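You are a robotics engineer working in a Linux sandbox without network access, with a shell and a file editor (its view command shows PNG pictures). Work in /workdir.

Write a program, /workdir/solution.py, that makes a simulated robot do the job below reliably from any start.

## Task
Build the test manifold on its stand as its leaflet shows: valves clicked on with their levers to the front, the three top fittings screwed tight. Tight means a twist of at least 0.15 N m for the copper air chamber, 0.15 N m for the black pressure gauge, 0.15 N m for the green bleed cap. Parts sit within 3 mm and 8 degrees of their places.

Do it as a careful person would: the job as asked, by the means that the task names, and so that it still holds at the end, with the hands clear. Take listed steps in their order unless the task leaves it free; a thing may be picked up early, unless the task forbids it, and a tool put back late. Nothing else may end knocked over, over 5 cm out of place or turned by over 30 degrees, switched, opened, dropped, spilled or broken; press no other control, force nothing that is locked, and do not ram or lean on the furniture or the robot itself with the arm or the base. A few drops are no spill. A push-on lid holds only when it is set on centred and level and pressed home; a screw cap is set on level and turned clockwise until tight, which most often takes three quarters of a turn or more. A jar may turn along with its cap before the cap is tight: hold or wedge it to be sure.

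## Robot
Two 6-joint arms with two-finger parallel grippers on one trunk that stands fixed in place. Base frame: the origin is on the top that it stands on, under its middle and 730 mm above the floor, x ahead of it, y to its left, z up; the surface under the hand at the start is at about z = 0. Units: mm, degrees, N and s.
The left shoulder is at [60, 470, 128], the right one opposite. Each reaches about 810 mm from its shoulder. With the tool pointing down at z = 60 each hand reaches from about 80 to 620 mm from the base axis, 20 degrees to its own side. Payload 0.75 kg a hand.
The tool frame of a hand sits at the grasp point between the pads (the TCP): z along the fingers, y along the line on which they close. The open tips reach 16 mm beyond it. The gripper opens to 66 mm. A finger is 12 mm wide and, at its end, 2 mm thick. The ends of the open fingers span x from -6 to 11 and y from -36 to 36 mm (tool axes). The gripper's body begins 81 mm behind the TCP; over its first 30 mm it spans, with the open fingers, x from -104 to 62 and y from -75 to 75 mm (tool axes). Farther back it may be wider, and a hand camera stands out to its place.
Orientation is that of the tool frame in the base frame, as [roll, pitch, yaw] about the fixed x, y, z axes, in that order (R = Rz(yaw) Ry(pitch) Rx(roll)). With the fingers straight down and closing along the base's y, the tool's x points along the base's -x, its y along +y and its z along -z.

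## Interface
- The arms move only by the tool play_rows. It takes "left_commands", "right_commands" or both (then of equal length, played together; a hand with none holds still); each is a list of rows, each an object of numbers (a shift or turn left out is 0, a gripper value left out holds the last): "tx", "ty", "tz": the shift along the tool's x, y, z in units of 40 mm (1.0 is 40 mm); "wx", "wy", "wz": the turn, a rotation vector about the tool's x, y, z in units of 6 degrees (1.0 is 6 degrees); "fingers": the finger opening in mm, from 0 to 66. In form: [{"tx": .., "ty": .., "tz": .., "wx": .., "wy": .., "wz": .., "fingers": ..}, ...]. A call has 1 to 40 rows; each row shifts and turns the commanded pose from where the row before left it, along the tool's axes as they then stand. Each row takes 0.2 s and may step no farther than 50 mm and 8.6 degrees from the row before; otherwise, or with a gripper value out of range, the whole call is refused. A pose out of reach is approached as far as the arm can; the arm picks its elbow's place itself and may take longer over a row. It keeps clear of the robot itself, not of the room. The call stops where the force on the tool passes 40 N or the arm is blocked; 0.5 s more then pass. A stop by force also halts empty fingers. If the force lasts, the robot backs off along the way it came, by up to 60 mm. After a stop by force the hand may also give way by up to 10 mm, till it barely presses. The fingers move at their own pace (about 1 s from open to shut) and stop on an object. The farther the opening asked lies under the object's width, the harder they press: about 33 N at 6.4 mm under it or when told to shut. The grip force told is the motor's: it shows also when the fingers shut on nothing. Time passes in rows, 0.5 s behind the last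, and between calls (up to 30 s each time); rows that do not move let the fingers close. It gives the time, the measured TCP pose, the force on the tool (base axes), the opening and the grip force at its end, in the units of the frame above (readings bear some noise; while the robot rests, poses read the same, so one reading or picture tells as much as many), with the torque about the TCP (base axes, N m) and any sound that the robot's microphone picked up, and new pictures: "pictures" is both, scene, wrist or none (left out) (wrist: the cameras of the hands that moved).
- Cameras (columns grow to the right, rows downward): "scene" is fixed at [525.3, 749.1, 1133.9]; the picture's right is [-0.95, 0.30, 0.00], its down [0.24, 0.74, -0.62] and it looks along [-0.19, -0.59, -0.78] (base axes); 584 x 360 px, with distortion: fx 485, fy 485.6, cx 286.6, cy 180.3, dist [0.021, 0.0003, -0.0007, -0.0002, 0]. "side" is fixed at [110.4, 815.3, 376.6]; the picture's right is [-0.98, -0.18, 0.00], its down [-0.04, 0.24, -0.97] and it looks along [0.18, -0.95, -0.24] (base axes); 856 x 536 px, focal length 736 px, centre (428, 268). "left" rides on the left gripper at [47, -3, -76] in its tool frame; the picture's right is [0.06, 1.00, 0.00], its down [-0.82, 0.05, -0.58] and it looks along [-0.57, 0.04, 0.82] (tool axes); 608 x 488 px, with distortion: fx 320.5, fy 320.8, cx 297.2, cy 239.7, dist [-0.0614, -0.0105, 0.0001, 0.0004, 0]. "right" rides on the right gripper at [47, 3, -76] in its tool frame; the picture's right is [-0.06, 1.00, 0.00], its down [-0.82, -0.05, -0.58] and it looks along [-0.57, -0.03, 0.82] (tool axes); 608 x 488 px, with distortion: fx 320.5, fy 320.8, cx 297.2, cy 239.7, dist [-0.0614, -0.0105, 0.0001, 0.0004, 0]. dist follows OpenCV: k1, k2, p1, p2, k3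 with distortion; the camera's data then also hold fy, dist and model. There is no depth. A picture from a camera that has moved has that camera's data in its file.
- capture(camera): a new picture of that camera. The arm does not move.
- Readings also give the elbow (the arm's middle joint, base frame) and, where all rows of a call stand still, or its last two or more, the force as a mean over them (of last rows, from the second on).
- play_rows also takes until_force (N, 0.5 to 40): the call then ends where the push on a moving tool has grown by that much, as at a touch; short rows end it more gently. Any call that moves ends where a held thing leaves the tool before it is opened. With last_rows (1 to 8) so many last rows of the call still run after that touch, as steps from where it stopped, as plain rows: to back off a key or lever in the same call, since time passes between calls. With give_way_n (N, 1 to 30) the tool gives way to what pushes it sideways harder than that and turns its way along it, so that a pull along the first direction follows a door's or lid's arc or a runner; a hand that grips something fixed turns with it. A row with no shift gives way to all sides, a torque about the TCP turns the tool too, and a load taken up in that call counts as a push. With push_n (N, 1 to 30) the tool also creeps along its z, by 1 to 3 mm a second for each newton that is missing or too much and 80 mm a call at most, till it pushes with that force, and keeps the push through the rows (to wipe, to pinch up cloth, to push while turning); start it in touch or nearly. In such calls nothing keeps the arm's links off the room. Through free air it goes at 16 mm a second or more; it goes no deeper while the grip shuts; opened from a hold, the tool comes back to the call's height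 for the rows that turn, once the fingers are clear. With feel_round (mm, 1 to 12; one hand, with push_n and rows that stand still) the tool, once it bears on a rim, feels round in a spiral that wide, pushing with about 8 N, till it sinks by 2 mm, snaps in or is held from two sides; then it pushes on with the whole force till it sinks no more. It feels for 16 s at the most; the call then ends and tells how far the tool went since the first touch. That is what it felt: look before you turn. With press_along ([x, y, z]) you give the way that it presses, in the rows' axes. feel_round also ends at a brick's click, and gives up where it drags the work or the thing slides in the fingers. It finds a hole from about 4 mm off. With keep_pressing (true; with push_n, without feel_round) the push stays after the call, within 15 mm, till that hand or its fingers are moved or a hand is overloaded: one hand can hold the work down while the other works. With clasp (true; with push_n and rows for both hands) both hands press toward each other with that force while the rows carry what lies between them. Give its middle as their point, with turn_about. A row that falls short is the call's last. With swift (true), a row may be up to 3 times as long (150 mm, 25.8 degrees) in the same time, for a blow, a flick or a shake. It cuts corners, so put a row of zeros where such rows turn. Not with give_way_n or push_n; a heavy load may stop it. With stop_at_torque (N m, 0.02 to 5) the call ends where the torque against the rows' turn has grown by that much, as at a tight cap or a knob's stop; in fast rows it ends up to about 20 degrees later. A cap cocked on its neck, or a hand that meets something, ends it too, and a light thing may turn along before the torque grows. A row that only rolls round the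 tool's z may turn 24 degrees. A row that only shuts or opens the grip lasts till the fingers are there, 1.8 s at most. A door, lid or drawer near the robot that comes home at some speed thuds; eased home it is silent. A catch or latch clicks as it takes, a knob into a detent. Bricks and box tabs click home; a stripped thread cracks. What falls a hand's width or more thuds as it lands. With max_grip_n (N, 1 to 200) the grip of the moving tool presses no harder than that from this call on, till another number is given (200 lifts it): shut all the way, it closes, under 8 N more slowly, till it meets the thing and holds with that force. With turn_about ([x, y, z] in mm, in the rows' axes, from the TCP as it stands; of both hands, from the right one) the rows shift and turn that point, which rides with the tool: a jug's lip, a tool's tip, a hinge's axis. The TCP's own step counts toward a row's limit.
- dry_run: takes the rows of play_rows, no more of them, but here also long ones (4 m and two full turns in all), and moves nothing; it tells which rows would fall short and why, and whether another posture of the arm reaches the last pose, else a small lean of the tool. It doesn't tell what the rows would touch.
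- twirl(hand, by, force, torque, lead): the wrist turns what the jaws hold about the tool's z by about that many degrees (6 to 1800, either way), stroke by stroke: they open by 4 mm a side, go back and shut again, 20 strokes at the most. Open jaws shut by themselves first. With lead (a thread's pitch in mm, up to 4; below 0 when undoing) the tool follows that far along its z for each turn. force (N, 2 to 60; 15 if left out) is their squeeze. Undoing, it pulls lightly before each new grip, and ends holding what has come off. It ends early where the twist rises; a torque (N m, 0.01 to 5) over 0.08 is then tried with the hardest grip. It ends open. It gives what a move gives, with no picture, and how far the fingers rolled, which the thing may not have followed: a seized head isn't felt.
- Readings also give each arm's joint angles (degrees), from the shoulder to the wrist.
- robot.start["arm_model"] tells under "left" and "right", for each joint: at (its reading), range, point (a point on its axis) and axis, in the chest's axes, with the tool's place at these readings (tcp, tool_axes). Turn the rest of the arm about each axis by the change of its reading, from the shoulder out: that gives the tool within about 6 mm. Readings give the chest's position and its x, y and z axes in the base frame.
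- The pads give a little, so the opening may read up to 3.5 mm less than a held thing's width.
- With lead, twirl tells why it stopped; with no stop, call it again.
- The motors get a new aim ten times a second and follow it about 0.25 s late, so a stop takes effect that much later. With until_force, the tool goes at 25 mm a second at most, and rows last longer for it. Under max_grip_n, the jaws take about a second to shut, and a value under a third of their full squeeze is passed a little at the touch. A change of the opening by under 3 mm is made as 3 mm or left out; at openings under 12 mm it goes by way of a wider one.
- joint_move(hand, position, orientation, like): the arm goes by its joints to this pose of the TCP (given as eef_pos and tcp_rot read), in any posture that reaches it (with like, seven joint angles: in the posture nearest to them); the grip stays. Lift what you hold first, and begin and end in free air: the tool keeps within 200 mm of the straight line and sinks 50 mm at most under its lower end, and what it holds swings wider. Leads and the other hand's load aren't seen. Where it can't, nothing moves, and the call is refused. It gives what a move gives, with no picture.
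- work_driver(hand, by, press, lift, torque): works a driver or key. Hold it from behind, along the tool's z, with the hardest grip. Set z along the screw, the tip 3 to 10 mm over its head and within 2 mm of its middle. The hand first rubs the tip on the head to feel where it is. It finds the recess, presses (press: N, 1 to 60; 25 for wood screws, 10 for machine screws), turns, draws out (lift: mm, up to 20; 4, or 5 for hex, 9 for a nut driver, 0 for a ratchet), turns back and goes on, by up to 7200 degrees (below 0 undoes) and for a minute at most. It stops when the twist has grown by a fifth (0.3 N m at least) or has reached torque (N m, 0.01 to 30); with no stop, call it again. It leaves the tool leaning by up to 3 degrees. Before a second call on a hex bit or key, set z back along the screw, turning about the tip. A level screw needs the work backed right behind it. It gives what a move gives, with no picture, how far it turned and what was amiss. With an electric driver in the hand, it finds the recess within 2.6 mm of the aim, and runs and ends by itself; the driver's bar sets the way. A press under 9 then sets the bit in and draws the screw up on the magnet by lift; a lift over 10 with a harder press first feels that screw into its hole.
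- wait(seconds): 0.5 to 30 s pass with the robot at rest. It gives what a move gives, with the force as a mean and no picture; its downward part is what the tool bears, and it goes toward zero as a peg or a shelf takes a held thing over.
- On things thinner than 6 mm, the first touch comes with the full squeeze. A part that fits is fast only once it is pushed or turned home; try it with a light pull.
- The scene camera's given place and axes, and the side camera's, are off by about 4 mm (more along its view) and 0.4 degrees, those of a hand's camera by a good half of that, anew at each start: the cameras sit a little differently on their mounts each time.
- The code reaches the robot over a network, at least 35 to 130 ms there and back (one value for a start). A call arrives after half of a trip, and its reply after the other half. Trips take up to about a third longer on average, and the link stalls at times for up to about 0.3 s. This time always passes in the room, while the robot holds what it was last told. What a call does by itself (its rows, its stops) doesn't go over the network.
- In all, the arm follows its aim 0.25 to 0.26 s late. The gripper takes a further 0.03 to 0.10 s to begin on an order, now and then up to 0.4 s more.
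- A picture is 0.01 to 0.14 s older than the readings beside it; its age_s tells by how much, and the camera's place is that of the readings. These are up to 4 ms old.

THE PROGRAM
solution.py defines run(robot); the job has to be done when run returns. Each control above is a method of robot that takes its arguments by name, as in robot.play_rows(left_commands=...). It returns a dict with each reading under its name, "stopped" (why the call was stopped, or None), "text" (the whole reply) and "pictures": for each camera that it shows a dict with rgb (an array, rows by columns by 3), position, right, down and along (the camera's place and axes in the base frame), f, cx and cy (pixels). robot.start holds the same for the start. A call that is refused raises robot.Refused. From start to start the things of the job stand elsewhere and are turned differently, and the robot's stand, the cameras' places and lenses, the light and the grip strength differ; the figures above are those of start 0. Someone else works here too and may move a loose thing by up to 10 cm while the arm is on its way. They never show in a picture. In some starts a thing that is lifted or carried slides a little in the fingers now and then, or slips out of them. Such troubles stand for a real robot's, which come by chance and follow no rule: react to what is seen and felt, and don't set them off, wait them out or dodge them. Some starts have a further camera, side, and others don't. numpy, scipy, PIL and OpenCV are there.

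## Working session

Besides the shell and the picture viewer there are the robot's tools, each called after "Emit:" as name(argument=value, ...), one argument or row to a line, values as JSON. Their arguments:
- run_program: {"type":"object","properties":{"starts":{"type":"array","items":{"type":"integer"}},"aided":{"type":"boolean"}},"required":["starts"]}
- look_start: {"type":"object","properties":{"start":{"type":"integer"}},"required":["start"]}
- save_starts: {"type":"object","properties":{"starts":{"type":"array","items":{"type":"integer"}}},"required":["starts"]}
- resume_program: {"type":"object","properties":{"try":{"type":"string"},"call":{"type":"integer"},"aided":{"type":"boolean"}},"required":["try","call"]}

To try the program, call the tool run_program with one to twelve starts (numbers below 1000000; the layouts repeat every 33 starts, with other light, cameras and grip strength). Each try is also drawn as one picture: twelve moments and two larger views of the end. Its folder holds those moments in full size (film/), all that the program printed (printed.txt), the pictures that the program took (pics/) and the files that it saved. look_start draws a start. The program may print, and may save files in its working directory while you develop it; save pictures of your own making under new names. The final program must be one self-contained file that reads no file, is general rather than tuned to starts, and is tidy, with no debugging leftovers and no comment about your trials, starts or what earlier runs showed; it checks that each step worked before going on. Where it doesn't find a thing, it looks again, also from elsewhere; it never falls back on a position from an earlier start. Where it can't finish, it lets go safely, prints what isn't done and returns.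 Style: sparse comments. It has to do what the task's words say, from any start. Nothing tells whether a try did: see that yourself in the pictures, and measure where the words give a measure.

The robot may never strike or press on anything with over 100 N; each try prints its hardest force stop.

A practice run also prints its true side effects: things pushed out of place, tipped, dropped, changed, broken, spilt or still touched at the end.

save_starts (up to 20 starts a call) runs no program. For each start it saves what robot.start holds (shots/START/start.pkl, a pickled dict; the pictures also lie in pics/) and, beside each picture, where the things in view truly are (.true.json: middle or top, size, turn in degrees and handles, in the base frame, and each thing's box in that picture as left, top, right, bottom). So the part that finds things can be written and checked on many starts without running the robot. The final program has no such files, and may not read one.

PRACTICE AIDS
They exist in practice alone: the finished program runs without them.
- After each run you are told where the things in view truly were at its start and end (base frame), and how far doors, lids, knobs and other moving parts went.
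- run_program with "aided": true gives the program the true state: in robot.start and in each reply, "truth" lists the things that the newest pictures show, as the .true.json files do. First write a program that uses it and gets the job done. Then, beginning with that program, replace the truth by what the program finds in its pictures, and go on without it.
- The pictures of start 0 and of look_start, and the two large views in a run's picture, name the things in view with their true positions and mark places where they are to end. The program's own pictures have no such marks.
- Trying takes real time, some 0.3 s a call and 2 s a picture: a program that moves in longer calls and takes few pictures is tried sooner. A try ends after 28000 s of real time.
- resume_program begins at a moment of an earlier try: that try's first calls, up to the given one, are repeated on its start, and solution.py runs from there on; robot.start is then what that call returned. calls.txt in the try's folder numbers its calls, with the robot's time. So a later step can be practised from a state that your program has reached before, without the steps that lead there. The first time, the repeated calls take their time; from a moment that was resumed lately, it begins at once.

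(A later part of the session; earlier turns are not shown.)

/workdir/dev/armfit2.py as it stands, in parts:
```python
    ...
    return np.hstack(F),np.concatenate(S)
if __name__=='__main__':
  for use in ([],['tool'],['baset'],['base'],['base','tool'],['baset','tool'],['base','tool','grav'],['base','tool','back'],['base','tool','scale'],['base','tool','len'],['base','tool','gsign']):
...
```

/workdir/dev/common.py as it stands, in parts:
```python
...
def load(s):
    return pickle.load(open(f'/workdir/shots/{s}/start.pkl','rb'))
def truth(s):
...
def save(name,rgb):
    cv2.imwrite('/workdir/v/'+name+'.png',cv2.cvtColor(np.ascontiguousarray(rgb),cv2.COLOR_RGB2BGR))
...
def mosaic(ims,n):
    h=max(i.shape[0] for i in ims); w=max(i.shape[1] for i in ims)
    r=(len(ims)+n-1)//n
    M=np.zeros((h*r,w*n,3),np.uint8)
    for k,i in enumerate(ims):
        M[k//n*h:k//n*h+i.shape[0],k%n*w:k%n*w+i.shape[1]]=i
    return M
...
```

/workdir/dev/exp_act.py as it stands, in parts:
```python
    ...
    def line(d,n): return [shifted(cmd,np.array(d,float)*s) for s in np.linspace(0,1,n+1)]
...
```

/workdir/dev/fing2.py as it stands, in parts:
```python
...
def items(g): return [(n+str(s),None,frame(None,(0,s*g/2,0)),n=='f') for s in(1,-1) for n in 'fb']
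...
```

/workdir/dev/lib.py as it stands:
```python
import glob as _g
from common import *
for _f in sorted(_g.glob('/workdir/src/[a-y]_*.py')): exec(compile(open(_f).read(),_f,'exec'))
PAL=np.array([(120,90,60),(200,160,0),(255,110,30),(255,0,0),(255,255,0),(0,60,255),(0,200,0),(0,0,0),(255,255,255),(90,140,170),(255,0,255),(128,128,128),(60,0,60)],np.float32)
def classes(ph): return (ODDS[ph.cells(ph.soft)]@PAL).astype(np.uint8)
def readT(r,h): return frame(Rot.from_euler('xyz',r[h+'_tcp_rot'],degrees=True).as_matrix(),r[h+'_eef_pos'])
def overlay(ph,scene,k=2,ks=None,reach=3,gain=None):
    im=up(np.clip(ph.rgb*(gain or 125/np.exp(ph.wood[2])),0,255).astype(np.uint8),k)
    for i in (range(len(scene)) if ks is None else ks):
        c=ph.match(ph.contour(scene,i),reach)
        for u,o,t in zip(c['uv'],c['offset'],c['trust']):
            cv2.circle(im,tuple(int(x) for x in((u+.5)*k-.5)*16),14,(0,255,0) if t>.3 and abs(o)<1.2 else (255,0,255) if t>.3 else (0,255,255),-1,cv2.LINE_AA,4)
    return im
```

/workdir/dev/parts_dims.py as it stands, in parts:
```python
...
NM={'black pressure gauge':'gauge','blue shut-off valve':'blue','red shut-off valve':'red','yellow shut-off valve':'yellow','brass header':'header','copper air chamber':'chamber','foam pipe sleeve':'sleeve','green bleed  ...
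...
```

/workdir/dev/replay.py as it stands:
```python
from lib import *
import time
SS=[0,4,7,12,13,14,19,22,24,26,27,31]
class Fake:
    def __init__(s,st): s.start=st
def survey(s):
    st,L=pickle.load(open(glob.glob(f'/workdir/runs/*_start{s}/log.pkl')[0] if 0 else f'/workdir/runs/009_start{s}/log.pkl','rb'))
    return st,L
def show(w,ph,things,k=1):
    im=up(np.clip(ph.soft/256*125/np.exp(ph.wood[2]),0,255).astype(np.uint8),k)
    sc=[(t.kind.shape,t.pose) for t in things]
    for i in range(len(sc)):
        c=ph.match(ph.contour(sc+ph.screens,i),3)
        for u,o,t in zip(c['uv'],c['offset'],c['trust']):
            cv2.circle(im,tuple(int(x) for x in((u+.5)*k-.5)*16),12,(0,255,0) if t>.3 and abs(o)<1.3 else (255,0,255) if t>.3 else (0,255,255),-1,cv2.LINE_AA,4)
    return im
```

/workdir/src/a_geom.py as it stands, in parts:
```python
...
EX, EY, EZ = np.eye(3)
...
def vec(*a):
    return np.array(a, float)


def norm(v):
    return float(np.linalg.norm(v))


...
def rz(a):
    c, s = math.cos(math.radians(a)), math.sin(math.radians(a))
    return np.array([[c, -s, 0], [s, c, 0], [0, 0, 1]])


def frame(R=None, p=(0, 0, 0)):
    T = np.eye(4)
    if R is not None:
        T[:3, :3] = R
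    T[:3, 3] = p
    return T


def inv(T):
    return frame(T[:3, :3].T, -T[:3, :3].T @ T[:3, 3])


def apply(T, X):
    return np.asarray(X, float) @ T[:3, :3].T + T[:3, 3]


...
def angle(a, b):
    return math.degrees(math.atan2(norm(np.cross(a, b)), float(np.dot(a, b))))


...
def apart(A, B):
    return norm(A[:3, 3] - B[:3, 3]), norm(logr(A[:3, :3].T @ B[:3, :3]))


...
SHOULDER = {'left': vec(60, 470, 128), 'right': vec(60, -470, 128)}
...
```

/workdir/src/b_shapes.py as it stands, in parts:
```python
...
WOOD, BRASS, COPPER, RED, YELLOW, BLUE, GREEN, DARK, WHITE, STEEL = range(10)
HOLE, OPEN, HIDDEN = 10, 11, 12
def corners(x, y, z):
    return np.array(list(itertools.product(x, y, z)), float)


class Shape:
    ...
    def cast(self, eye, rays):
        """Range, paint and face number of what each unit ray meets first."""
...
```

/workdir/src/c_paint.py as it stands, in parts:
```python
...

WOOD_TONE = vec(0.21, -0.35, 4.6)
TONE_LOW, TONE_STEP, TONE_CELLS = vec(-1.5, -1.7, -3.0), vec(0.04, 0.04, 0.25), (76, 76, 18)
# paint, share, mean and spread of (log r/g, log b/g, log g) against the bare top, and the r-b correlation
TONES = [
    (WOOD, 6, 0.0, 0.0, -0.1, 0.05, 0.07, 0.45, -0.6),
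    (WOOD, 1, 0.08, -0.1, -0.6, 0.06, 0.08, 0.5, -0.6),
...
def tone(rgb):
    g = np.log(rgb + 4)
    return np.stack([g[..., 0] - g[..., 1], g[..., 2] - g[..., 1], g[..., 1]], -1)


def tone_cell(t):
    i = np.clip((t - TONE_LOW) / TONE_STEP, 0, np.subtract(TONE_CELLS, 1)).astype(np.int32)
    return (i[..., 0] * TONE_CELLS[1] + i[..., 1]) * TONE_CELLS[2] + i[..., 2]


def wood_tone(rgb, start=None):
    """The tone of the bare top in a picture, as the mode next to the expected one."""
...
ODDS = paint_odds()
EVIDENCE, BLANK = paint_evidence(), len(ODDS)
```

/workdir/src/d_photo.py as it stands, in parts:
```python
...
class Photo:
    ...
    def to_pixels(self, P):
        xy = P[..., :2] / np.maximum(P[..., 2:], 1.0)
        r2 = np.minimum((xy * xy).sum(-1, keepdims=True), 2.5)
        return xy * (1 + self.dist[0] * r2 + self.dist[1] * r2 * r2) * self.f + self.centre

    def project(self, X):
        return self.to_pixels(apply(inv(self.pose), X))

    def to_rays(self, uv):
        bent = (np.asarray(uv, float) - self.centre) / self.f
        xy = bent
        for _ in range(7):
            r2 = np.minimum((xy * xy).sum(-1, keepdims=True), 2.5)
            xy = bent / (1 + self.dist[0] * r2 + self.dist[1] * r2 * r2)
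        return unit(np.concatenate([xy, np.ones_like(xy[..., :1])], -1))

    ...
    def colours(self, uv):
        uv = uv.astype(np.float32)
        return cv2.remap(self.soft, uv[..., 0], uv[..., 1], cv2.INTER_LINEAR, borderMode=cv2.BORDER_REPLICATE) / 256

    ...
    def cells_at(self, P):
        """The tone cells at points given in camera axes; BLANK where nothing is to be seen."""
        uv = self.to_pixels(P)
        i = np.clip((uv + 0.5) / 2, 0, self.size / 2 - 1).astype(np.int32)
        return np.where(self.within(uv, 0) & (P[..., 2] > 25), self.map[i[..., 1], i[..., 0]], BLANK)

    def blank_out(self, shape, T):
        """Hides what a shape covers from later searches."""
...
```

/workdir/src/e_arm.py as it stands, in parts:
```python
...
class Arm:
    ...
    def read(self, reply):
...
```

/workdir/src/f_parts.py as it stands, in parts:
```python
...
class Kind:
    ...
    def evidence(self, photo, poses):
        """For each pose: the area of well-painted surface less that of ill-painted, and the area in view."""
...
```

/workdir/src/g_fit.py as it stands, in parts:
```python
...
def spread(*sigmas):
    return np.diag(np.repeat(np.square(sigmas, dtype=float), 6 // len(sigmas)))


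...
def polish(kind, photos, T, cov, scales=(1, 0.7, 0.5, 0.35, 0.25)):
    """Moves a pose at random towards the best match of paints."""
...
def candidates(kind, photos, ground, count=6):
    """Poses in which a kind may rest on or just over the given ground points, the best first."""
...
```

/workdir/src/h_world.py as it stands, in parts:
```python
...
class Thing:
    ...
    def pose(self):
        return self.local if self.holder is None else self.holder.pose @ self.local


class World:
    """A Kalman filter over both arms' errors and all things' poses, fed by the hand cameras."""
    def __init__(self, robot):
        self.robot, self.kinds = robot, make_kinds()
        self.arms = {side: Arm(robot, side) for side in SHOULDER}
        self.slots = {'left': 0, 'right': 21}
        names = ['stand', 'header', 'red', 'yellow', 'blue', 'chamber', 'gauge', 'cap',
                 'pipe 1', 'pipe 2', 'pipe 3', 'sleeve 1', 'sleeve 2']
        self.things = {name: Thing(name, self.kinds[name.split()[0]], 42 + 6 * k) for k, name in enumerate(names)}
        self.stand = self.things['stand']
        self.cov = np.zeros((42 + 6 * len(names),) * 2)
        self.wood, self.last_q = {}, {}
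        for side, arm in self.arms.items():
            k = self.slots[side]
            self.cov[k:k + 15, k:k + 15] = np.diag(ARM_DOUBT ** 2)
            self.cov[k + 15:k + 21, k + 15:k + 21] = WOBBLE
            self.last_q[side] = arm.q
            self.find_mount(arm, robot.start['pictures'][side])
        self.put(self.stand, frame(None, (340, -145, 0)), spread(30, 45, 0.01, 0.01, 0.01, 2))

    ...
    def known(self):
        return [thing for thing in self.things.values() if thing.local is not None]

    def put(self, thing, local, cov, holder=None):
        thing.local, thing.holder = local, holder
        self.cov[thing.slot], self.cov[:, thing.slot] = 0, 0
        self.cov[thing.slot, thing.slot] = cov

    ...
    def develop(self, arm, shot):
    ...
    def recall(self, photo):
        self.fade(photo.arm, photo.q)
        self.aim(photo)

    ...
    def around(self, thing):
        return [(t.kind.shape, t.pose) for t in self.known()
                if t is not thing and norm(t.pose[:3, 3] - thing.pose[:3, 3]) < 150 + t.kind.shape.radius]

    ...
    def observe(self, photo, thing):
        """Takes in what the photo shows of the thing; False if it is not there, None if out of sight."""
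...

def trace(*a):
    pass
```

```bash
cd /workdir; python - <<'EOF'
p='src/h_world.py';s=open(p).read()
s=s.replace("""

def trace(*a):""","""
    def find(self, thing, photos, ground):
        \"\"\"Searches the photos for a thing whose place is not known.\"\"\"
        kind, best = thing.kind, None
        for T, _ in candidates(kind, photos, ground)[:4]:
            views = sorted(photos, key=lambda photo: -kind.evidence(photo, T[None])[1][0])[:4]
            others = [(t.kind.shape, t.pose) for t in self.known() if t is not thing and apart(t.pose, T)[0] < 200]
            fit = Fit(kind.shape, views, T, T, spread(6, 15), (7, 5, 4, 3, 3), others)
            score, seen = evidence(kind, photos, fit.pose[None])[:, 0]
            fit.paint, fit.merit = score / max(seen, 1), score * fit.share
            trace('find', thing.name, fit)
            if fit.paint > 0.1 and fit.share > 0.35 and (best is None or fit.merit > best.merit):
                best = fit
        if best is not None:
            self.put(thing, best.pose, 4 * np.linalg.inv(best.info + np.linalg.inv(spread(3, 8))) + spread(1.5, 2))
        return best is not None


def ground_points(x, y, step=8):
    return corners(np.arange(*x, step), np.arange(*y, step), (0, 12))


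def trace(*a):""")
open(p,'w').write(s)
EOF
cd dev; cat >> replay.py <<'EOF'
from parts_dims import NM
def true_list(s):
    import re
    return truth(s)
def cmp(w,s):
    o=[]
    for t in w.things.values():
        if t.name=='stand': continue
        if t.local is None: o.append(t.name+':MISSING');continue
        c=apply(t.pose,(6.4,0,0) if t.name in('red','yellow','blue') else (0,0,0))
        tt=min((x for x in truth(s) if NM.get(x['name'])==t.name.split()[0]),key=lambda x:norm(x['centre']-c),default=None)
        if tt is None: o.append(t.name+':?');continue
        tilt=angle(t.pose[:3,2],EZ);d=abs(tilt-tt['tilt'])
        if t.name.split()[0] in('pipe','sleeve'): d=min(d,abs(180-tilt-tt['tilt']))
        e=norm(tt['centre']-c)
        o.append('%s:%.1f/%.0f%s'%(t.name[:3],e,d,'!!' if e>3 or d>5 else ''))
    return ' '.join(o)
def full(s):
    st,L=survey(s);w=World(Fake(st));P=[]
    for h,q0,aim,r in L:
        for a in w.arms.values(): a.read(r)
        ph=w.develop(w.arms[h],r['pictures'][h]);w.observe(ph,w.stand);P.append(ph)
    for ph in P: w.recall(ph)
    G=ground_points((30,620),(-580,340))
    for n in ('header','red','yellow','blue','gauge','cap','pipe 1','pipe 2','pipe 3','chamber','sleeve 1','sleeve 2'):
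        t=w.things[n]
        if w.find(t,P,G):
            for ph in P: ph.blank_out(t.kind.shape,t.pose)
    return w,P,L
EOF
cat > t.py <<'EOF'
from replay import *
import lib
out=[]
lib.trace=lambda a,n,f: a=='find' and out.append('%s %.2f/%.2f'%(n[:3],f.share,f.paint))
for s in SS:
    t0=time.time();out.clear();w,P,L=full(s)
    print(s,'%.0fs'%(time.time()-t0),cmp(w,s))
    if s==22: print(*out);save('a',mosaic([show(w,P[i],w.known(),2)[:620,200:1000] for i in (0,11,12,14)],2))
EOF
python t.py
```

```text
0 17s hea:9.1/3!! red:8.6/0!! yellow:MISSING blu:8.4/0!! cha:10.2/4!! gauge:MISSING cap:10.7/9!! pip:8.7/2!! pipe 2:MISSING pipe 3:MISSING sleeve 1:MISSING sle:193.1/78!!
4 18s hea:4.2/0!! red:3.5/1!! yel:1.8/1 blu:3.9/0!! cha:1.7/7!! gauge:MISSING cap:3.5/1!! pip:15.3/1!! pip:15.9/0!! pip:15.1/1!! sle:3.9/0!! sle:145.8/5!!
7 17s hea:1.6/0 red:2.5/0 yel:3.0/0 blu:1.9/0 cha:2.9/4 gau:2.1/1 cap:1.0/6!! pip:4.6/1!! pip:3.8/1!! pip:2.9/0 sle:1.5/0 sle:120.6/87!!
12 17s hea:5.9/0!! red:MISSING yel:4.0/0!! blu:5.2/1!! chamber:MISSING gauge:MISSING cap:7.2/57!! pip:4.5/1!! pip:7.1/4!! pip:6.6/0!! sle:4.5/0!! sle:4.3/0!!
13 18s hea:3.3/1!! red:4.0/1!! yel:2.3/0 blu:5.7/1!! cha:4.7/0!! gauge:MISSING cap:3.8/1!! pip:5.7/1!! pip:4.9/0!! pip:3.8/1!! sle:3.1/0!! sle:228.6/84!!
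14 18s hea:4.9/1!! red:5.8/0!! yel:4.4/1!! blu:6.1/0!! cha:3.4/1!! gauge:MISSING cap:8.4/0!! pip:15.2/1!! pip:7.2/1!! pip:6.7/1!! sle:307.3/88!! sle:241.3/89!!
19 20s hea:2.9/1 red:2.8/0 yel:2.5/0 blu:3.8/1!! cha:2.7/5!! gau:4.6/1!! cap:2.5/5!! pip:11.8/1!! pipe 2:MISSING pipe 3:MISSING sleeve 1:MISSING sleeve 2:MISSING
22 20s hea:2.6/0 red:4.7/0!! yel:8.1/0!! blu:5.2/0!! cha:4.0/4!! gau:4.8/0!! cap:2.6/3 pipe 1:MISSING pipe 2:MISSING pipe 3:MISSING sle:210.5/80!! sle:152.9/89!!
hea 0.84/0.95 hea 0.33/0.72 hea 0.48/0.80 hea 0.35/0.75 red 0.85/0.83 red 0.72/0.71 red 0.81/0.67 yel 0.80/0.80 yel 0.65/0.73 yel 0.75/0.68 yel 0.24/0.35 blu 0.84/0.56 blu 0.66/0.42 blu 0.63/0.37 gau 0.68/0.75 gau 0.01/0.48 gau 0.07/0.34 gau 0.13/0.38 cap 0.93/0.88 cap 0.89/0.73 cap 0.88/0.60 pip 0.09/0.31 pip 0.11/0.31 pip 0.15/0.31 pip 0.09/0.28 pip 0.09/0.37 pip 0.08/0.27 pip 0.14/0.28 pip 0.11/0.26 pip 0.07/0.30 pip 0.13/0.23 pip 0.13/0.29 pip 0.08/0.23 cha 0.72/0.83 cha 0.43/0.46 cha 0.42/0.38 cha 0.16/0.26 sle 0.06/0.49 sle 0.44/0.55 sle 0.45/0.53 sle 0.41/0.52 sle 0.10/0.46 sle 0.07/0.50 sle 0.54/0.54 sle 0.25/0.47
24 17s hea:6.5/0!! red:4.0/0!! yel:3.2/0!! blu:4.8/0!! cha:6.4/8!! gauge:MISSING cap:8.2/5!! pip:12.1/2!! pipe 2:MISSING pipe 3:MISSING sle:3.3/0!! sleeve 2:MISSING
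26 17s hea:7.6/1!! red:7.7/0!! yel:8.4/0!! blu:7.8/0!! cha:7.0/0!! gau:8.1/1!! cap:7.3/5!! pip:12.8/1!! pip:13.6/1!! pipe 3:MISSING sle:107.6/80!! sle:47.0/90!!
27 18s hea:6.2/0!! red:MISSING yel:6.1/0!! blu:5.5/0!! cha:5.3/6!! gau:5.7/1!! cap:6.5/2!! pip:5.1/1!! pip:5.6/0!! pip:5.5/1!! sleeve 1:MISSING sle:181.8/89!!
31 20s hea:1.4/0 red:2.5/1 yel:2.1/0 blu:2.4/0 cha:2.2/8!! gau:1.1/1 cap:MISSING pip:11.8/1!! pip:3.5/1!! pip:3.9/1!! sle:1.8/1 sleeve 2:MISSING
```

View /workdir/v/a.png

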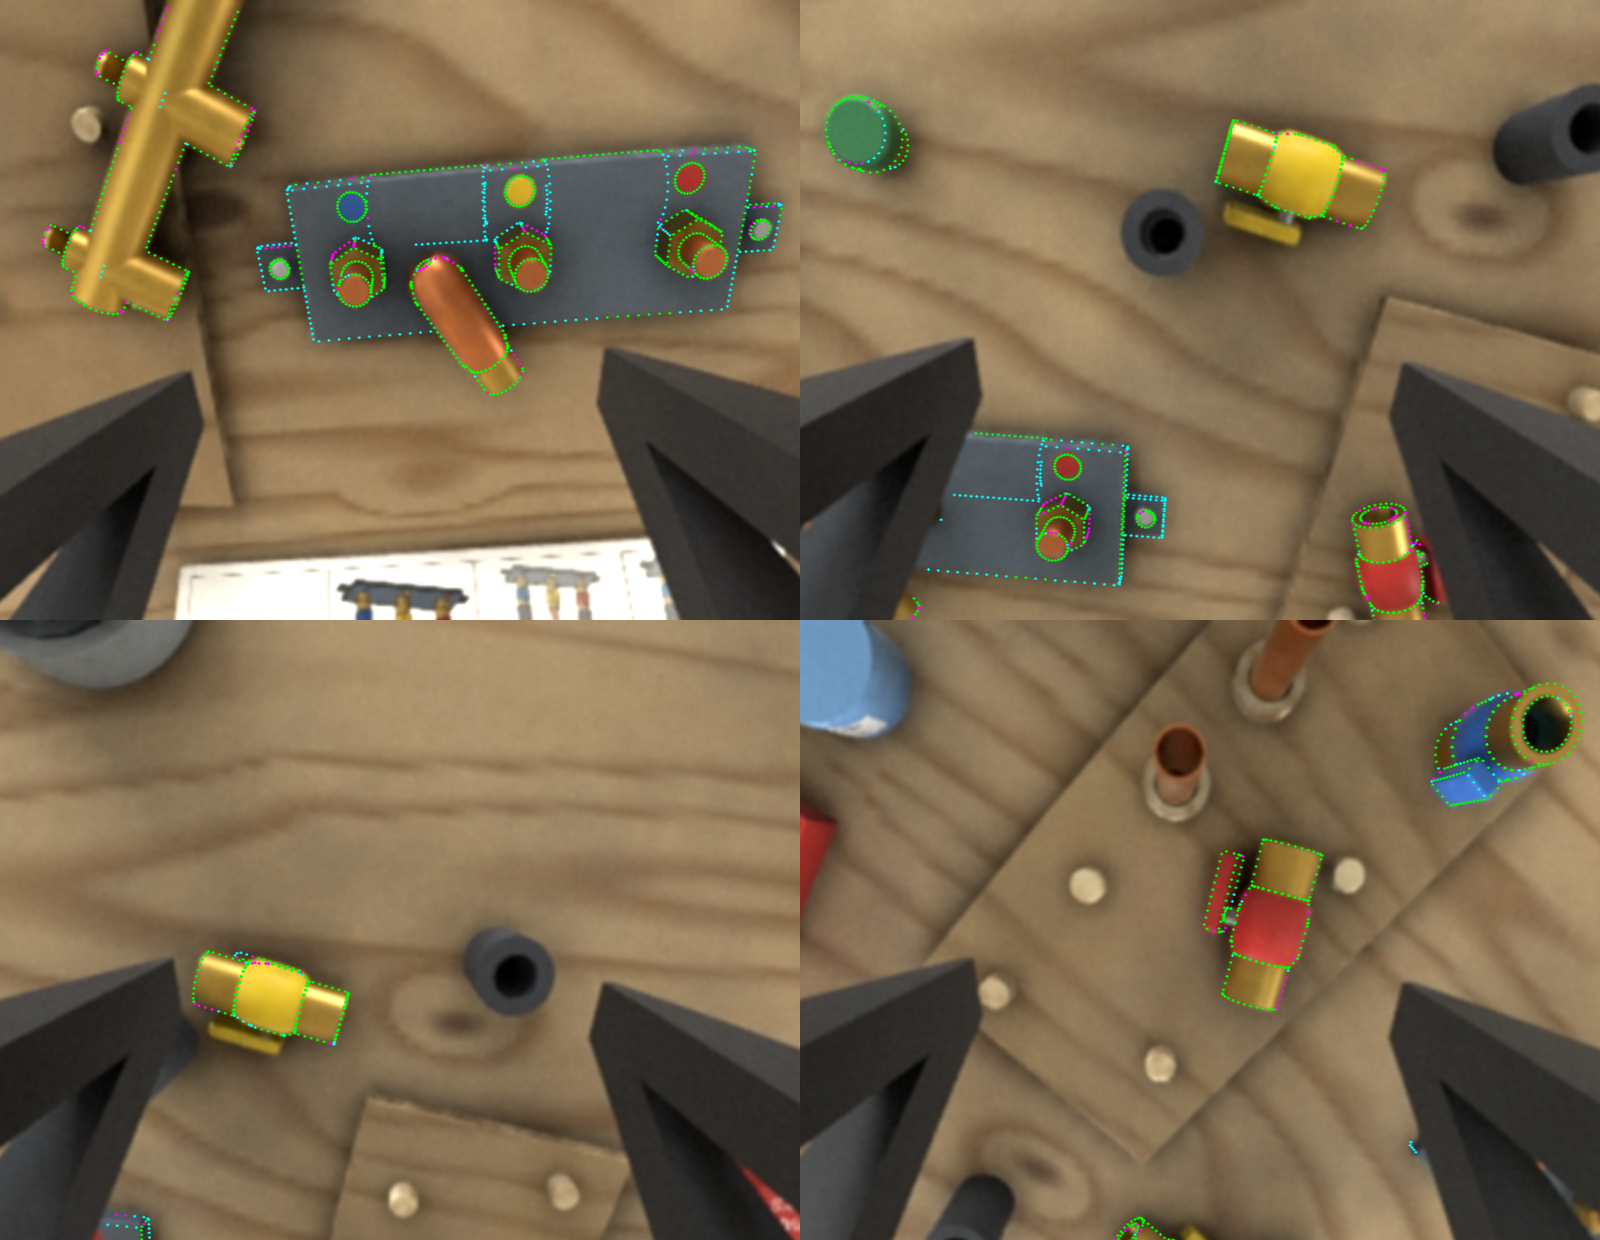

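```bash
cd /workdir/dev; cat > label.py <<'EOF'
from replay import *
import lib
def guided(s):
    st,L=survey(s);w=World(Fake(st));P=[]
    for h,q0,aim,r in L:
        for a in w.arms.values(): a.read(r)
        ph=w.develop(w.arms[h],r['pictures'][h]);w.observe(ph,w.stand);P.append(ph)
    for ph in P: w.recall(ph)
    cnt={};off=np.zeros(3);offs=[]
    for tt in sorted(truth(s),key=lambda t:('header' not in t['name'],'valve' not in t['name'])):
        n=NM.get(tt['name'])
        if not n: continue
        cnt[n]=cnt.get(n,0)+1;name=n+(' %d'%cnt[n] if n in('pipe','sleeve') else '')
        if name not in w.things: continue
        t=w.things[name];k=t.kind;c=np.array(tt['centre'])+off
        H=[frame(R[:3,:3],c-R[:3,:3]@((6.4,0,0) if n in('red','yellow','blue') else (0,0,0))) for R in k.rests if abs(angle(R[:3,2],EZ)-tt['tilt'])<46 or (n in('pipe','sleeve') and abs(180-angle(R[:3,2],EZ)-tt['tilt'])<46)]
        H=np.array(H);sc=evidence(k,P,H)[0];best=None
        for i in np.argsort(-sc)[:8]:
            T=polish(k,P,H[i],spread(3,3,2,6,6,6))[0];V=sorted(P,key=lambda p:-k.evidence(p,T[None])[1][0])[:6]
            f=Fit(k.shape,V,T,T,spread(4,12),(7,5,4,3,3),w.around(w.stand)+[(w.stand.kind.shape,w.stand.pose)]);f.m=evidence(k,P,f.pose[None])[0][0]*f.share**.5
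            if best is None or f.m>best.m: best=f
        w.put(t,best.pose,spread(3,4))
        if n in('header','red','yellow','blue'): offs.append(apply(t.pose,(6.4,0,0) if n!='header' else (0,0,0))-tt['centre']);off=np.median(offs,0)*[1,1,0]
    for rep in range(2):
      for ph in P:
        w.recall(ph)
        for t in w.known(): w.observe(ph,t)
    return w,P
if __name__=='__main__':
  import sys
  for s in map(int,sys.argv[1:]):
    w,P=guided(s);out=[]
    for ph in P:
        w.recall(ph);ok=[t for t in w.known() if w.observe(ph,t)]
        I,J=np.meshgrid(np.arange(1,607,2),np.arange(1,487,2));uv=np.stack([I,J],-1).reshape(-1,2);rays=ph.to_rays(uv)
        K=w.known();far,paint,face,owner=ph.cast([(t.kind.shape,t.pose) for t in K]+ph.screens,rays)
        d=rays@ph.pose[:3,:3].T;X=ph.pose[:3,3]+d*(-ph.pose[2,3]/np.minimum(d[:,2:],-1e-3))
        paint[(paint==OPEN)&(X[:,0]>130)&(X[:,0]<500)&(X[:,1]>-520)&(X[:,1]<(190 if s==4 else 280))&(np.hypot(X[:,0]-60,X[:,1]+470)>150)]=WOOD
        lab=paint.reshape(I.shape).astype(np.uint8);core=(cv2.erode(lab,np.ones((3,3)))==cv2.dilate(lab,np.ones((3,3)))).ravel()
        m=core&(paint<=HOLE)&((paint!=WOOD)|(np.random.rand(len(uv))<.03))&((paint!=STEEL)|(np.random.rand(len(uv))<.3))
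        t=tone(ph.soft[uv[m,1],uv[m,0]]/256)-ph.wood
        out.append(np.c_[t,paint[m],owner[m]])
    print(s,cmp(w,s));print('   wood',*[np.array([p.wood for p in P if p.arm.side==h]).mean(0) for h in SHOULDER],*[np.array([p.wood for p in P if p.arm.side==h]).std(0).round(3)*10 for h in SHOULDER])
    np.save(f'lab{s}.npy',np.concatenate(out));pickle.dump({n:t.local for n,t in w.things.items()},open(f'gt{s}.pkl','wb'))
EOF
python - <<'EOF'
s=open('replay.py').read()
s=s.replace("def cmp(w,s):\n    o=[]\n","""def cmp(w,s):
    o=[];A=[];B=[]
    for t in w.known():
        c=apply(t.pose,(6.4,0,0) if t.name in('red','yellow','blue') else (0,0,0))
        tt=min((x['centre'] for x in truth(s) if NM.get(x['name'])==t.name.split()[0]),key=lambda x:norm(x-c),default=None)
        if tt is not None and norm(tt-c)<15: A.append(c);B.append(tt)
    A,B=np.array(A),np.array(B,float);M=cv2.estimateAffinePartial2D(A[:,:2].copy(),B[:,:2].copy(),method=cv2.LMEDS)[0]
    G=frame(rz(np.degrees(np.arctan2(M[1,0],M[0,0]))));G[:2,3]=np.median(B-apply(G,A),0)[:2];w.gauge=G
""").replace("c=apply(t.pose,(6.4,0,0) if t.name in('red','yellow','blue') else (0,0,0))\n        tt=min((x for","c=apply(G@t.pose,(6.4,0,0) if t.name in('red','yellow','blue') else (0,0,0))\n        tt=min((x for")
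open('replay.py','w').write(s)
EOF
export OMP_NUM_THREADS=1 OPENBLAS_NUM_THREADS=1; (python label.py 0 4 7 12 13 14 > l1.txt &  python label.py 19 22 24 26 27 31 > l2.txt; wait); cat l1.txt l2.txt
```

```text
0 hea:0.8/0 red:0.7/0 yel:0.8/0 blu:1.3/0 cha:1.4/4 gau:0.9/1 cap:0.8/0 pip:2.8/1 pip:1.6/1 pip:3.4/2!! sle:0.5/0 sle:0.3/0
   wood [ 0.23 -0.32  4.52] [ 0.2 -0.3  4.4] [0.03 0.05 0.35] [0.01 0.04 1.07]
4 hea:1.5/0 red:0.4/0 yel:0.7/0 blu:0.4/0 cha:0.5/5 gau:0.7/1 cap:0.8/0 pip:0.8/0 pip:9.6/0!! pip:1.1/0 sle:0.6/0 sle:0.9/0
   wood [ 0.2  -0.35  4.38] [ 0.18 -0.35  4.47] [0.02 0.05 0.57] [0.02 0.06 0.73]
7 hea:0.5/0 red:0.6/0 yel:0.5/0 blu:0.6/0 cha:2.4/3 gau:0.8/1 cap:0.6/6!! pip:1.6/1 pip:1.7/1 pip:0.3/1 sle:0.1/0 sle:0.3/0
   wood [ 0.19 -0.26  4.47] [ 0.16 -0.3   4.34] [0.03 0.05 0.62] [0.02 0.06 0.71]
12 hea:0.9/0 red:0.7/0 yel:0.9/0 blu:0.7/0 cha:0.7/2 gau:1.1/1 cap:0.2/0 pip:0.8/1 pip:3.1/1!! pip:1.5/1 sle:0.2/0 sle:0.4/0
   wood [ 0.18 -0.3   4.4 ] [ 0.23 -0.34  4.19] [0.04 0.07 0.42] [0.03 0.06 0.89]
13 hea:0.4/1 red:0.1/0 yel:0.6/0 blu:0.4/0 cha:1.9/2 gau:0.7/1 cap:0.5/1 pip:0.3/1 pip:0.8/1 pip:1.2/0 sle:0.5/0 sle:0.8/0
   wood [ 0.19 -0.28  4.46] [ 0.17 -0.29  4.57] [0.04 0.07 1.27] [0.03 0.06 0.59]
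14 hea:1.1/0 red:0.6/0 yel:1.6/0 blu:0.6/0 cha:1.1/3 gau:0.2/0 cap:0.8/1 pip:0.6/1 pip:1.1/1 pip:14.2/0!! sle:1.3/0 sle:1.3/0
   wood [ 0.16 -0.32  4.52] [ 0.18 -0.34  4.4 ] [0.02 0.06 0.75] [0.03 0.11 0.69]
19 hea:0.7/0 red:0.6/0 yel:0.6/0 blu:1.3/0 cha:0.5/5 gau:1.0/1 cap:0.6/1 pip:9.6/1!! pip:0.9/0 pip:1.8/0 sle:1.3/0 sle:2.8/9!!
   wood [ 0.21 -0.37  4.74] [ 0.22 -0.37  4.48] [0.04 0.06 0.68] [0.01 0.05 0.32]
22 hea:0.6/0 red:1.2/0 yel:1.4/0 blu:1.1/0 cha:1.5/3 gau:1.5/1 cap:0.2/1 pip:1.4/1 pip:0.4/1 pip:2.4/1 sle:1.0/0 sle:1.9/0
   wood [ 0.17 -0.28  4.41] [ 0.18 -0.31  4.31] [0.03 0.05 0.32] [0.02 0.05 0.56]
24 hea:1.0/0 red:0.6/0 yel:1.9/0 blu:0.9/0 cha:0.9/7!! gau:1.2/1 cap:1.8/3 pip:0.9/1 pip:0.9/1 pip:0.6/1 sle:0.5/0 sle:0.4/0
   wood [ 0.16 -0.31  4.51] [ 0.17 -0.33  4.48] [0.04 0.06 0.86] [0.02 0.06 0.69]
26 hea:1.0/1 red:0.6/0 yel:0.9/0 blu:0.6/0 cha:0.5/0 gau:0.5/1 cap:0.5/2 pip:0.9/1 pip:0.5/1 pip:2.0/1 sle:0.4/0 sle:0.2/0
   wood [ 0.2  -0.32  4.45] [ 0.19 -0.32  4.32] [0.03 0.06 0.6 ] [0.03 0.06 0.88]
27 hea:0.8/0 red:0.4/0 yel:0.9/0 blu:0.5/0 cha:1.3/6!! gau:0.2/1 cap:1.0/1 pip:0.6/0 pip:0.4/1 pip:1.1/0 sle:0.6/0 sle:0.4/0
   wood [ 0.23 -0.32  4.4 ] [ 0.17 -0.3   4.37] [0.02 0.05 0.58] [0.02 0.06 1.01]
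31 hea:0.8/0 red:0.3/0 yel:1.2/0 blu:0.6/0 cha:1.4/7!! gau:0.7/1 cap:0.5/1 pip:0.6/0 pip:0.9/0 pip:2.6/1 sle:0.6/0 sle:0.7/0
   wood [ 0.16 -0.25  4.63] [ 0.1  -0.26  4.43] [0.03 0.05 0.42] [0.02 0.08 0.85]
```

```bash
cd /workdir/dev; cat > train.py <<'EOF'
from lib import *
import sys
D=[np.load(f) for f in glob.glob('lab*.npy')]
names='WOOD BRASS COPPER RED YELLOW BLUE GREEN DARK WHITE STEEL'.split()
K=dict(WOOD=3,BRASS=4,COPPER=4,RED=2,YELLOW=2,BLUE=2,GREEN=2,DARK=2,WHITE=2,STEEL=2)
SH=dict(WOOD=8,BRASS=1.5,COPPER=1,RED=1,YELLOW=1,BLUE=1,GREEN=1,DARK=2,WHITE=1.5,STEEL=1.5)
rng=np.random.default_rng(0);rows=[]
for p,n in enumerate(names):
    X=np.concatenate([d[d[:,3]==p][rng.integers(0,max(1,(d[:,3]==p).sum()),2500),:3] for d in D if (d[:,3]==p).sum()>30])
    k=K[n];Z=(X-X.mean(0))/X.std(0);lab=cv2.kmeans(Z.astype(np.float32),k,None,(3,50,1e-3),3,cv2.KMEANS_PP_CENTERS)[1].ravel()
    R=np.eye(k)[lab];U=np.ones_like(R)
    for it in range(40):
        par=[];L=[]
        for j in range(k):
            w=R[:,j]*U[:,j];m=w@X/w.sum();d=X-m;C=(d*w[:,None]).T@d/R[:,j].sum()+np.diag([.02,.025,.15])**2
            sd=np.sqrt(np.diag(C));rho=C[0,1]/sd[0]/sd[1];z=d/sd
            q=(z[:,0]**2-2*rho*z[:,0]*z[:,1]+z[:,1]**2)/(1-rho*rho)+z[:,2]**2
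            L.append(R[:,j].mean()*(1+q/8)**-5.5/sd.prod()/np.sqrt(1-rho*rho));U[:,j]=11/(8+q);par.append((R[:,j].mean(),*m,*sd,rho))
        L=np.array(L).T;R=L/(L.sum(1,keepdims=True)+.01)
    tot=sum(r[0] for r in par)
    for r in sorted(par,reverse=True): rows.append('    (%s, %.2f, %.2f, %.2f, %.1f, %.3f, %.3f, %.2f, %.1f),'%(n,r[0]/tot*SH[n],*r[1:]))
print('\n'.join(rows))
import re
s=open('../src/c_paint.py').read();s=re.sub(r'TONES = \[\n.*?\n\]','TONES = [\n'+'\n'.join(rows)+'\n]',s,flags=re.S);open('../src/c_paint.py','w').write(s)
exec(s);D=np.concatenate(D)
for p in range(11): print((names+['HOLE'])[p].ljust(7),ODDS[tone_cell(D[D[:,3]==p,:3])].mean(0)[:10])
EOF
python train.py
```

```text
    (WOOD, 7.11, 0.00, -0.01, -0.0, 0.029, 0.038, 0.23, -0.4),
    (WOOD, 0.88, 0.01, -0.01, -0.1, 0.031, 0.040, 0.25, -0.4),
    (WOOD, 0.01, 0.07, -0.10, -1.0, 0.033, 0.063, 0.31, -0.1),
    (BRASS, 1.07, 0.06, -0.48, -0.0, 0.033, 0.066, 0.25, -0.4),
    (BRASS, 0.27, 0.17, -0.69, -0.6, 0.057, 0.169, 0.24, -0.6),
    (BRASS, 0.10, -0.01, -0.29, 0.6, 0.046, 0.087, 0.27, -0.7),
    (BRASS, 0.06, -0.00, -0.40, -0.9, 0.042, 0.137, 0.23, -0.4),
    (COPPER, 0.57, 0.34, -0.25, -0.3, 0.037, 0.057, 0.23, -0.5),
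    (COPPER, 0.19, 0.48, -0.52, -0.8, 0.040, 0.089, 0.19, -0.5),
    (COPPER, 0.18, 0.43, -0.39, -0.6, 0.041, 0.069, 0.19, -0.5),
    (COPPER, 0.07, 0.18, -0.08, 0.1, 0.118, 0.067, 0.36, -0.8),
    (RED, 0.85, 0.91, 0.15, -0.7, 0.119, 0.052, 0.24, -0.6),
    (RED, 0.15, 1.03, 0.04, -1.0, 0.099, 0.055, 0.27, 0.2),
    (YELLOW, 0.96, 0.01, -0.92, 0.4, 0.030, 0.186, 0.24, -0.4),
    (YELLOW, 0.04, 0.08, -1.36, -0.6, 0.035, 0.236, 0.29, -0.4),
    (BLUE, 0.51, -0.74, 0.80, -0.2, 0.069, 0.039, 0.26, -0.6),
    (BLUE, 0.49, -0.67, 0.77, -0.3, 0.081, 0.045, 0.25, -0.7),
    (GREEN, 0.90, -0.77, -0.16, -0.0, 0.065, 0.050, 0.19, 0.6),
    (GREEN, 0.10, -0.76, -0.23, -0.5, 0.075, 0.044, 0.20, 0.3),
    (DARK, 1.65, -0.17, 0.29, -0.7, 0.030, 0.037, 0.26, -0.1),
    (DARK, 0.35, -0.11, 0.21, -1.1, 0.046, 0.060, 0.26, -0.4),
    (WHITE, 1.40, -0.17, 0.23, 0.6, 0.026, 0.028, 0.26, -0.1),
    (WHITE, 0.10, -0.03, 0.23, 0.4, 0.070, 0.029, 0.22, -0.1),
    (STEEL, 1.43, -0.25, 0.33, -0.4, 0.027, 0.032, 0.22, -0.1),
    (STEEL, 0.07, -0.25, 0.33, -0.4, 0.027, 0.032, 0.22, -0.1),
WOOD    [1. 0. 0. 0. 0. 0. 0. 0. 0. 0.]
BRASS   [0.01 0.98 0.   0.   0.01 0.   0.   0.   0.   0.  ]
COPPER  [0.02 0.   0.97 0.   0.   0.   0.   0.   0.   0.  ]
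RED     [0.   0.   0.   0.99 0.   0.   0.   0.   0.   0.  ]
YELLOW  [0.   0.04 0.   0.   0.96 0.   0.   0.   0.   0.  ]
BLUE    [0. 0. 0. 0. 0. 1. 0. 0. 0. 0.]
GREEN   [0. 0. 0. 0. 0. 0. 1. 0. 0. 0.]
DARK    [0.01 0.   0.   0.   0.   0.   0.   0.92 0.   0.07]
WHITE   [0.   0.   0.   0.   0.   0.   0.   0.   0.99 0.  ]
STEEL   [0.   0.   0.   0.   0.   0.   0.   0.08 0.   0.92]
HOLE    [0.02 0.16 0.09 0.03 0.   0.   0.   0.33 0.   0.01]
```

```bash
cd /workdir; python - <<'EOF'
import re
p='src/c_paint.py';s=open(p).read()
s=re.sub(r'TONES = \[\n.*?\n\]','''TONES = [
    (WOOD, 7.0, 0.0, -0.01, -0.05, 0.035, 0.045, 0.35, -0.4),
    (WOOD, 0.7, 0.05, -0.07, -0.7, 0.04, 0.07, 0.4, -0.4),
    (BRASS, 1.0, 0.06, -0.48, 0.0, 0.04, 0.09, 0.35, -0.4),
    (BRASS, 0.35, 0.15, -0.65, -0.6, 0.07, 0.2, 0.35, -0.6),
    (BRASS, 0.15, -0.01, -0.29, 0.6, 0.055, 0.1, 0.35, -0.7),
    (COPPER, 0.55, 0.34, -0.25, -0.3, 0.05, 0.07, 0.35, -0.5),
    (COPPER, 0.35, 0.46, -0.46, -0.7, 0.055, 0.12, 0.35, -0.5),
    (COPPER, 0.1, 0.18, -0.08, 0.3, 0.12, 0.08, 0.36, -0.8),
    (RED, 1.0, 0.92, 0.13, -0.75, 0.15, 0.08, 0.4, -0.5),
    (YELLOW, 1.0, 0.0, -0.95, 0.4, 0.035, 0.22, 0.35, -0.4),
    (BLUE, 1.0, -0.7, 0.78, -0.25, 0.12, 0.07, 0.4, -0.65),
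    (GREEN, 1.0, -0.76, -0.17, -0.05, 0.11, 0.07, 0.4, 0.5),
    (DARK, 1.6, -0.17, 0.29, -0.75, 0.035, 0.045, 0.35, -0.2),
    (DARK, 0.4, -0.11, 0.21, -1.2, 0.055, 0.07, 0.4, -0.4),
    (WHITE, 1.5, -0.16, 0.24, 0.6, 0.04, 0.045, 0.3, -0.2),
    (STEEL, 1.5, -0.255, 0.335, -0.4, 0.033, 0.04, 0.3, -0.2),
]''',s,flags=re.S)
s=s.replace("WOOD_TONE = vec(0.21, -0.35, 4.6)","WOOD_TONE = vec(0.19, -0.32, 4.5)")
s=s.replace("vec(-1.5, -1.7, -3.0), vec(0.04, 0.04, 0.25), (76, 76, 18)","vec(-1.2, -1.7, -2.5), vec(0.025, 0.03, 0.25), (104, 96, 16)")
s=re.sub(r'def wood_tone.*?return mode\n','''def wood_tone(rgb, known=None):
    """The tone of the bare top in a picture. Once a camera's hue is known, only the brightness is sought."""
    t = tone(rgb[::6, ::6]).reshape(-1, 3)
    first = mode = WOOD_TONE if known is None else known
    for width in (0.1, 0.07, 0.05, 0.04) if known is None else (0.03, 0.03):
        w = np.exp(-0.5 * (((t - mode) / [width, 1.3 * width, 0.6]) ** 2).sum(1))
        mode = (w @ t + 30 * first) / (w.sum() + 30)
        if known is not None:
            mode[:2] = known[:2]
    return mode
''',s,flags=re.S)
open(p,'w').write(s)
EOF
cd dev; cat > t.py <<'EOF'
from replay import *
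from label import guided
w,P=guided(19)
t=w.things['pipe 1'];print([(n,w.things[n].pose[:3,3]) for n in('pipe 1','pipe 2','pipe 3')])
ims=[]
for ph in sorted(P,key=lambda p:-t.kind.evidence(p,t.pose[None])[1][0])[:4]:
    w.recall(ph);u=ph.project(t.pose[:3,3]).astype(int);im=np.pad(show(w,ph,w.known(),4),((300,300),(300,300),(0,0)));ims.append(im[u[1]*4:u[1]*4+600,u[0]*4:u[0]*4+600])
t=w.things['chamber']
for ph in sorted(P,key=lambda p:-t.kind.evidence(p,t.pose[None])[1][0])[:2]:
    w.recall(ph);u=ph.project(t.pose[:3,3]).astype(int);im=np.pad(show(w,ph,w.known(),4),((300,300),(300,300),(0,0)));ims.append(im[u[1]*4:u[1]*4+600,u[0]*4:u[0]*4+600])
save('a',cv2.resize(mosaic(ims,3),None,fx=.8,fy=.8,interpolation=cv2.INTER_AREA))
EOF
python t.py
```

```text
[('pipe 1', array([518.25, 200.44,  64.18])), ('pipe 2', array([462.25, 201.16,  61.55])), ('pipe 3', array([406.4 , 202.09,  63.7 ]))]
```

View /workdir/v/a.png

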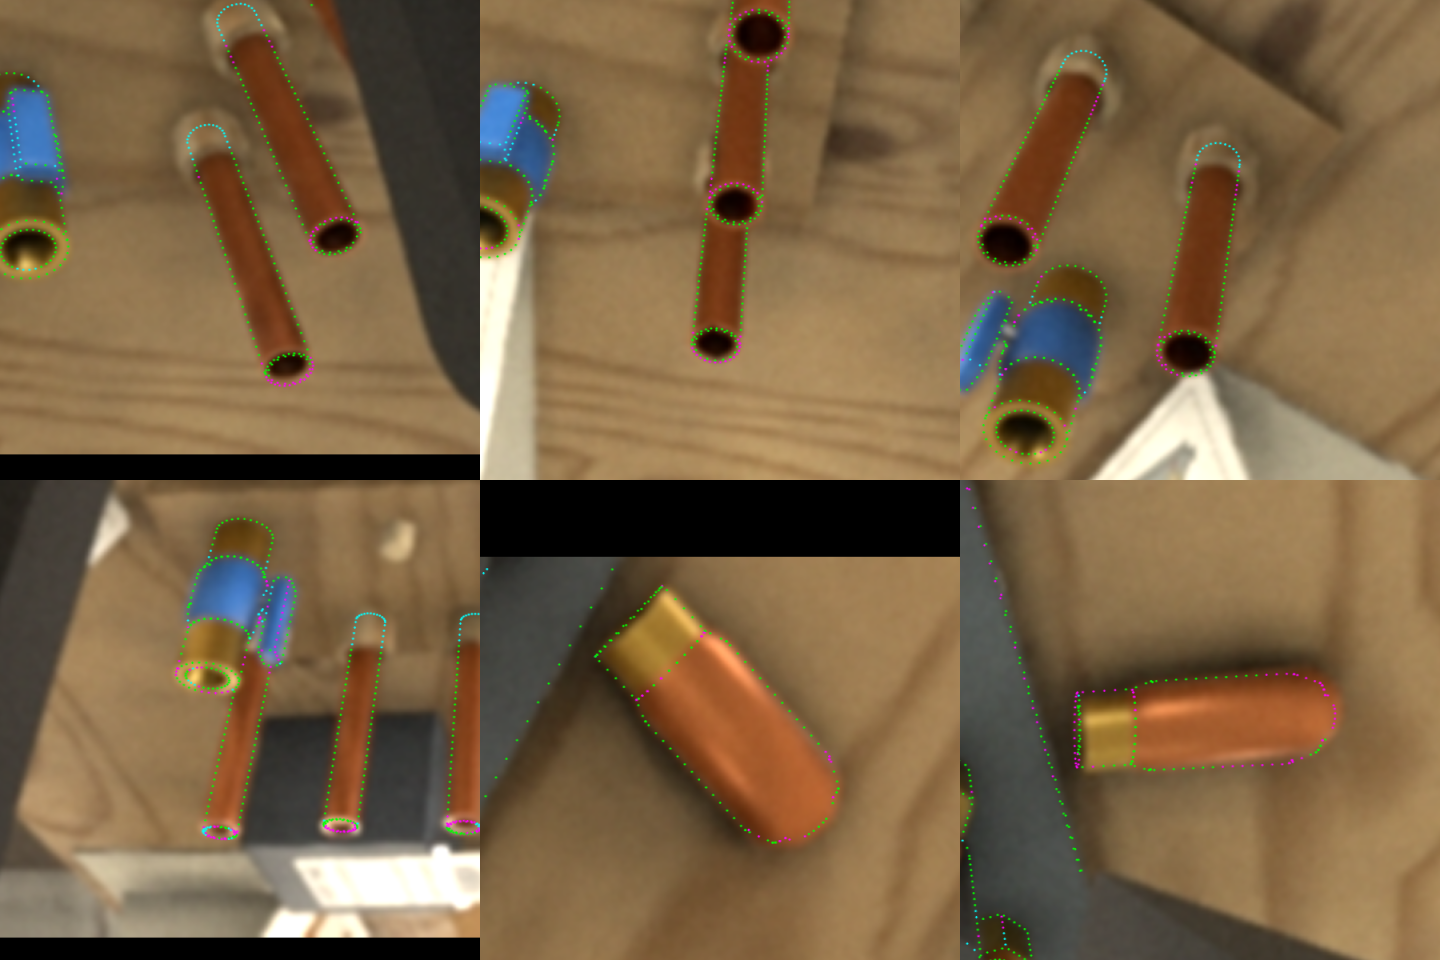

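```bash
cd /workdir/dev; cat > t.py <<'EOF'
from replay import *
from label import guided
import re
B={0:((391,181,-81),(333,-322,-79)),22:((388,194,-99),(357,-333,-96)),4:((376,61,-86),(348,-445,-82)),27:((325,136,-90),(370,-325,-90))}
ims=[];W={}
for s in B:
    w,P=guided(s);cmp(w,s);W[s]=(w,P)
    for (x,y,a),z in zip(B[s],(29,21)):
        T=inv(w.gauge)@frame(rz(a),(x,y,0));I,J=np.meshgrid(np.arange(-170,170,.5),np.arange(-95,95,.5));X=apply(T,np.stack([J,I,0*I+z],-1));acc=[]
        for ph in P:
            w.recall(ph);Pc=apply(inv(ph.pose),X);c=ph.colours(ph.to_pixels(Pc))*125/np.exp(ph.wood[2]);c[(ph.cells_at(Pc)==BLANK)|(Pc[...,2]>420)]=np.nan;acc.append(c)
        im=np.nan_to_num(np.nanmedian(acc,0)).clip(0,255).astype(np.uint8)
        for v in range(-150,151,50): cv2.line(im,(340+2*v,0),(340+2*v,8),(255,255,255))
        for v in range(-50,51,50): cv2.line(im,(0,190+2*v),(8,190+2*v),(255,255,255))
        ims.append(im)
save('a',mosaic(ims,2))
EOF
python t.py 2>&1 | grep -v -i warn | head
```

```text
(no output)
```

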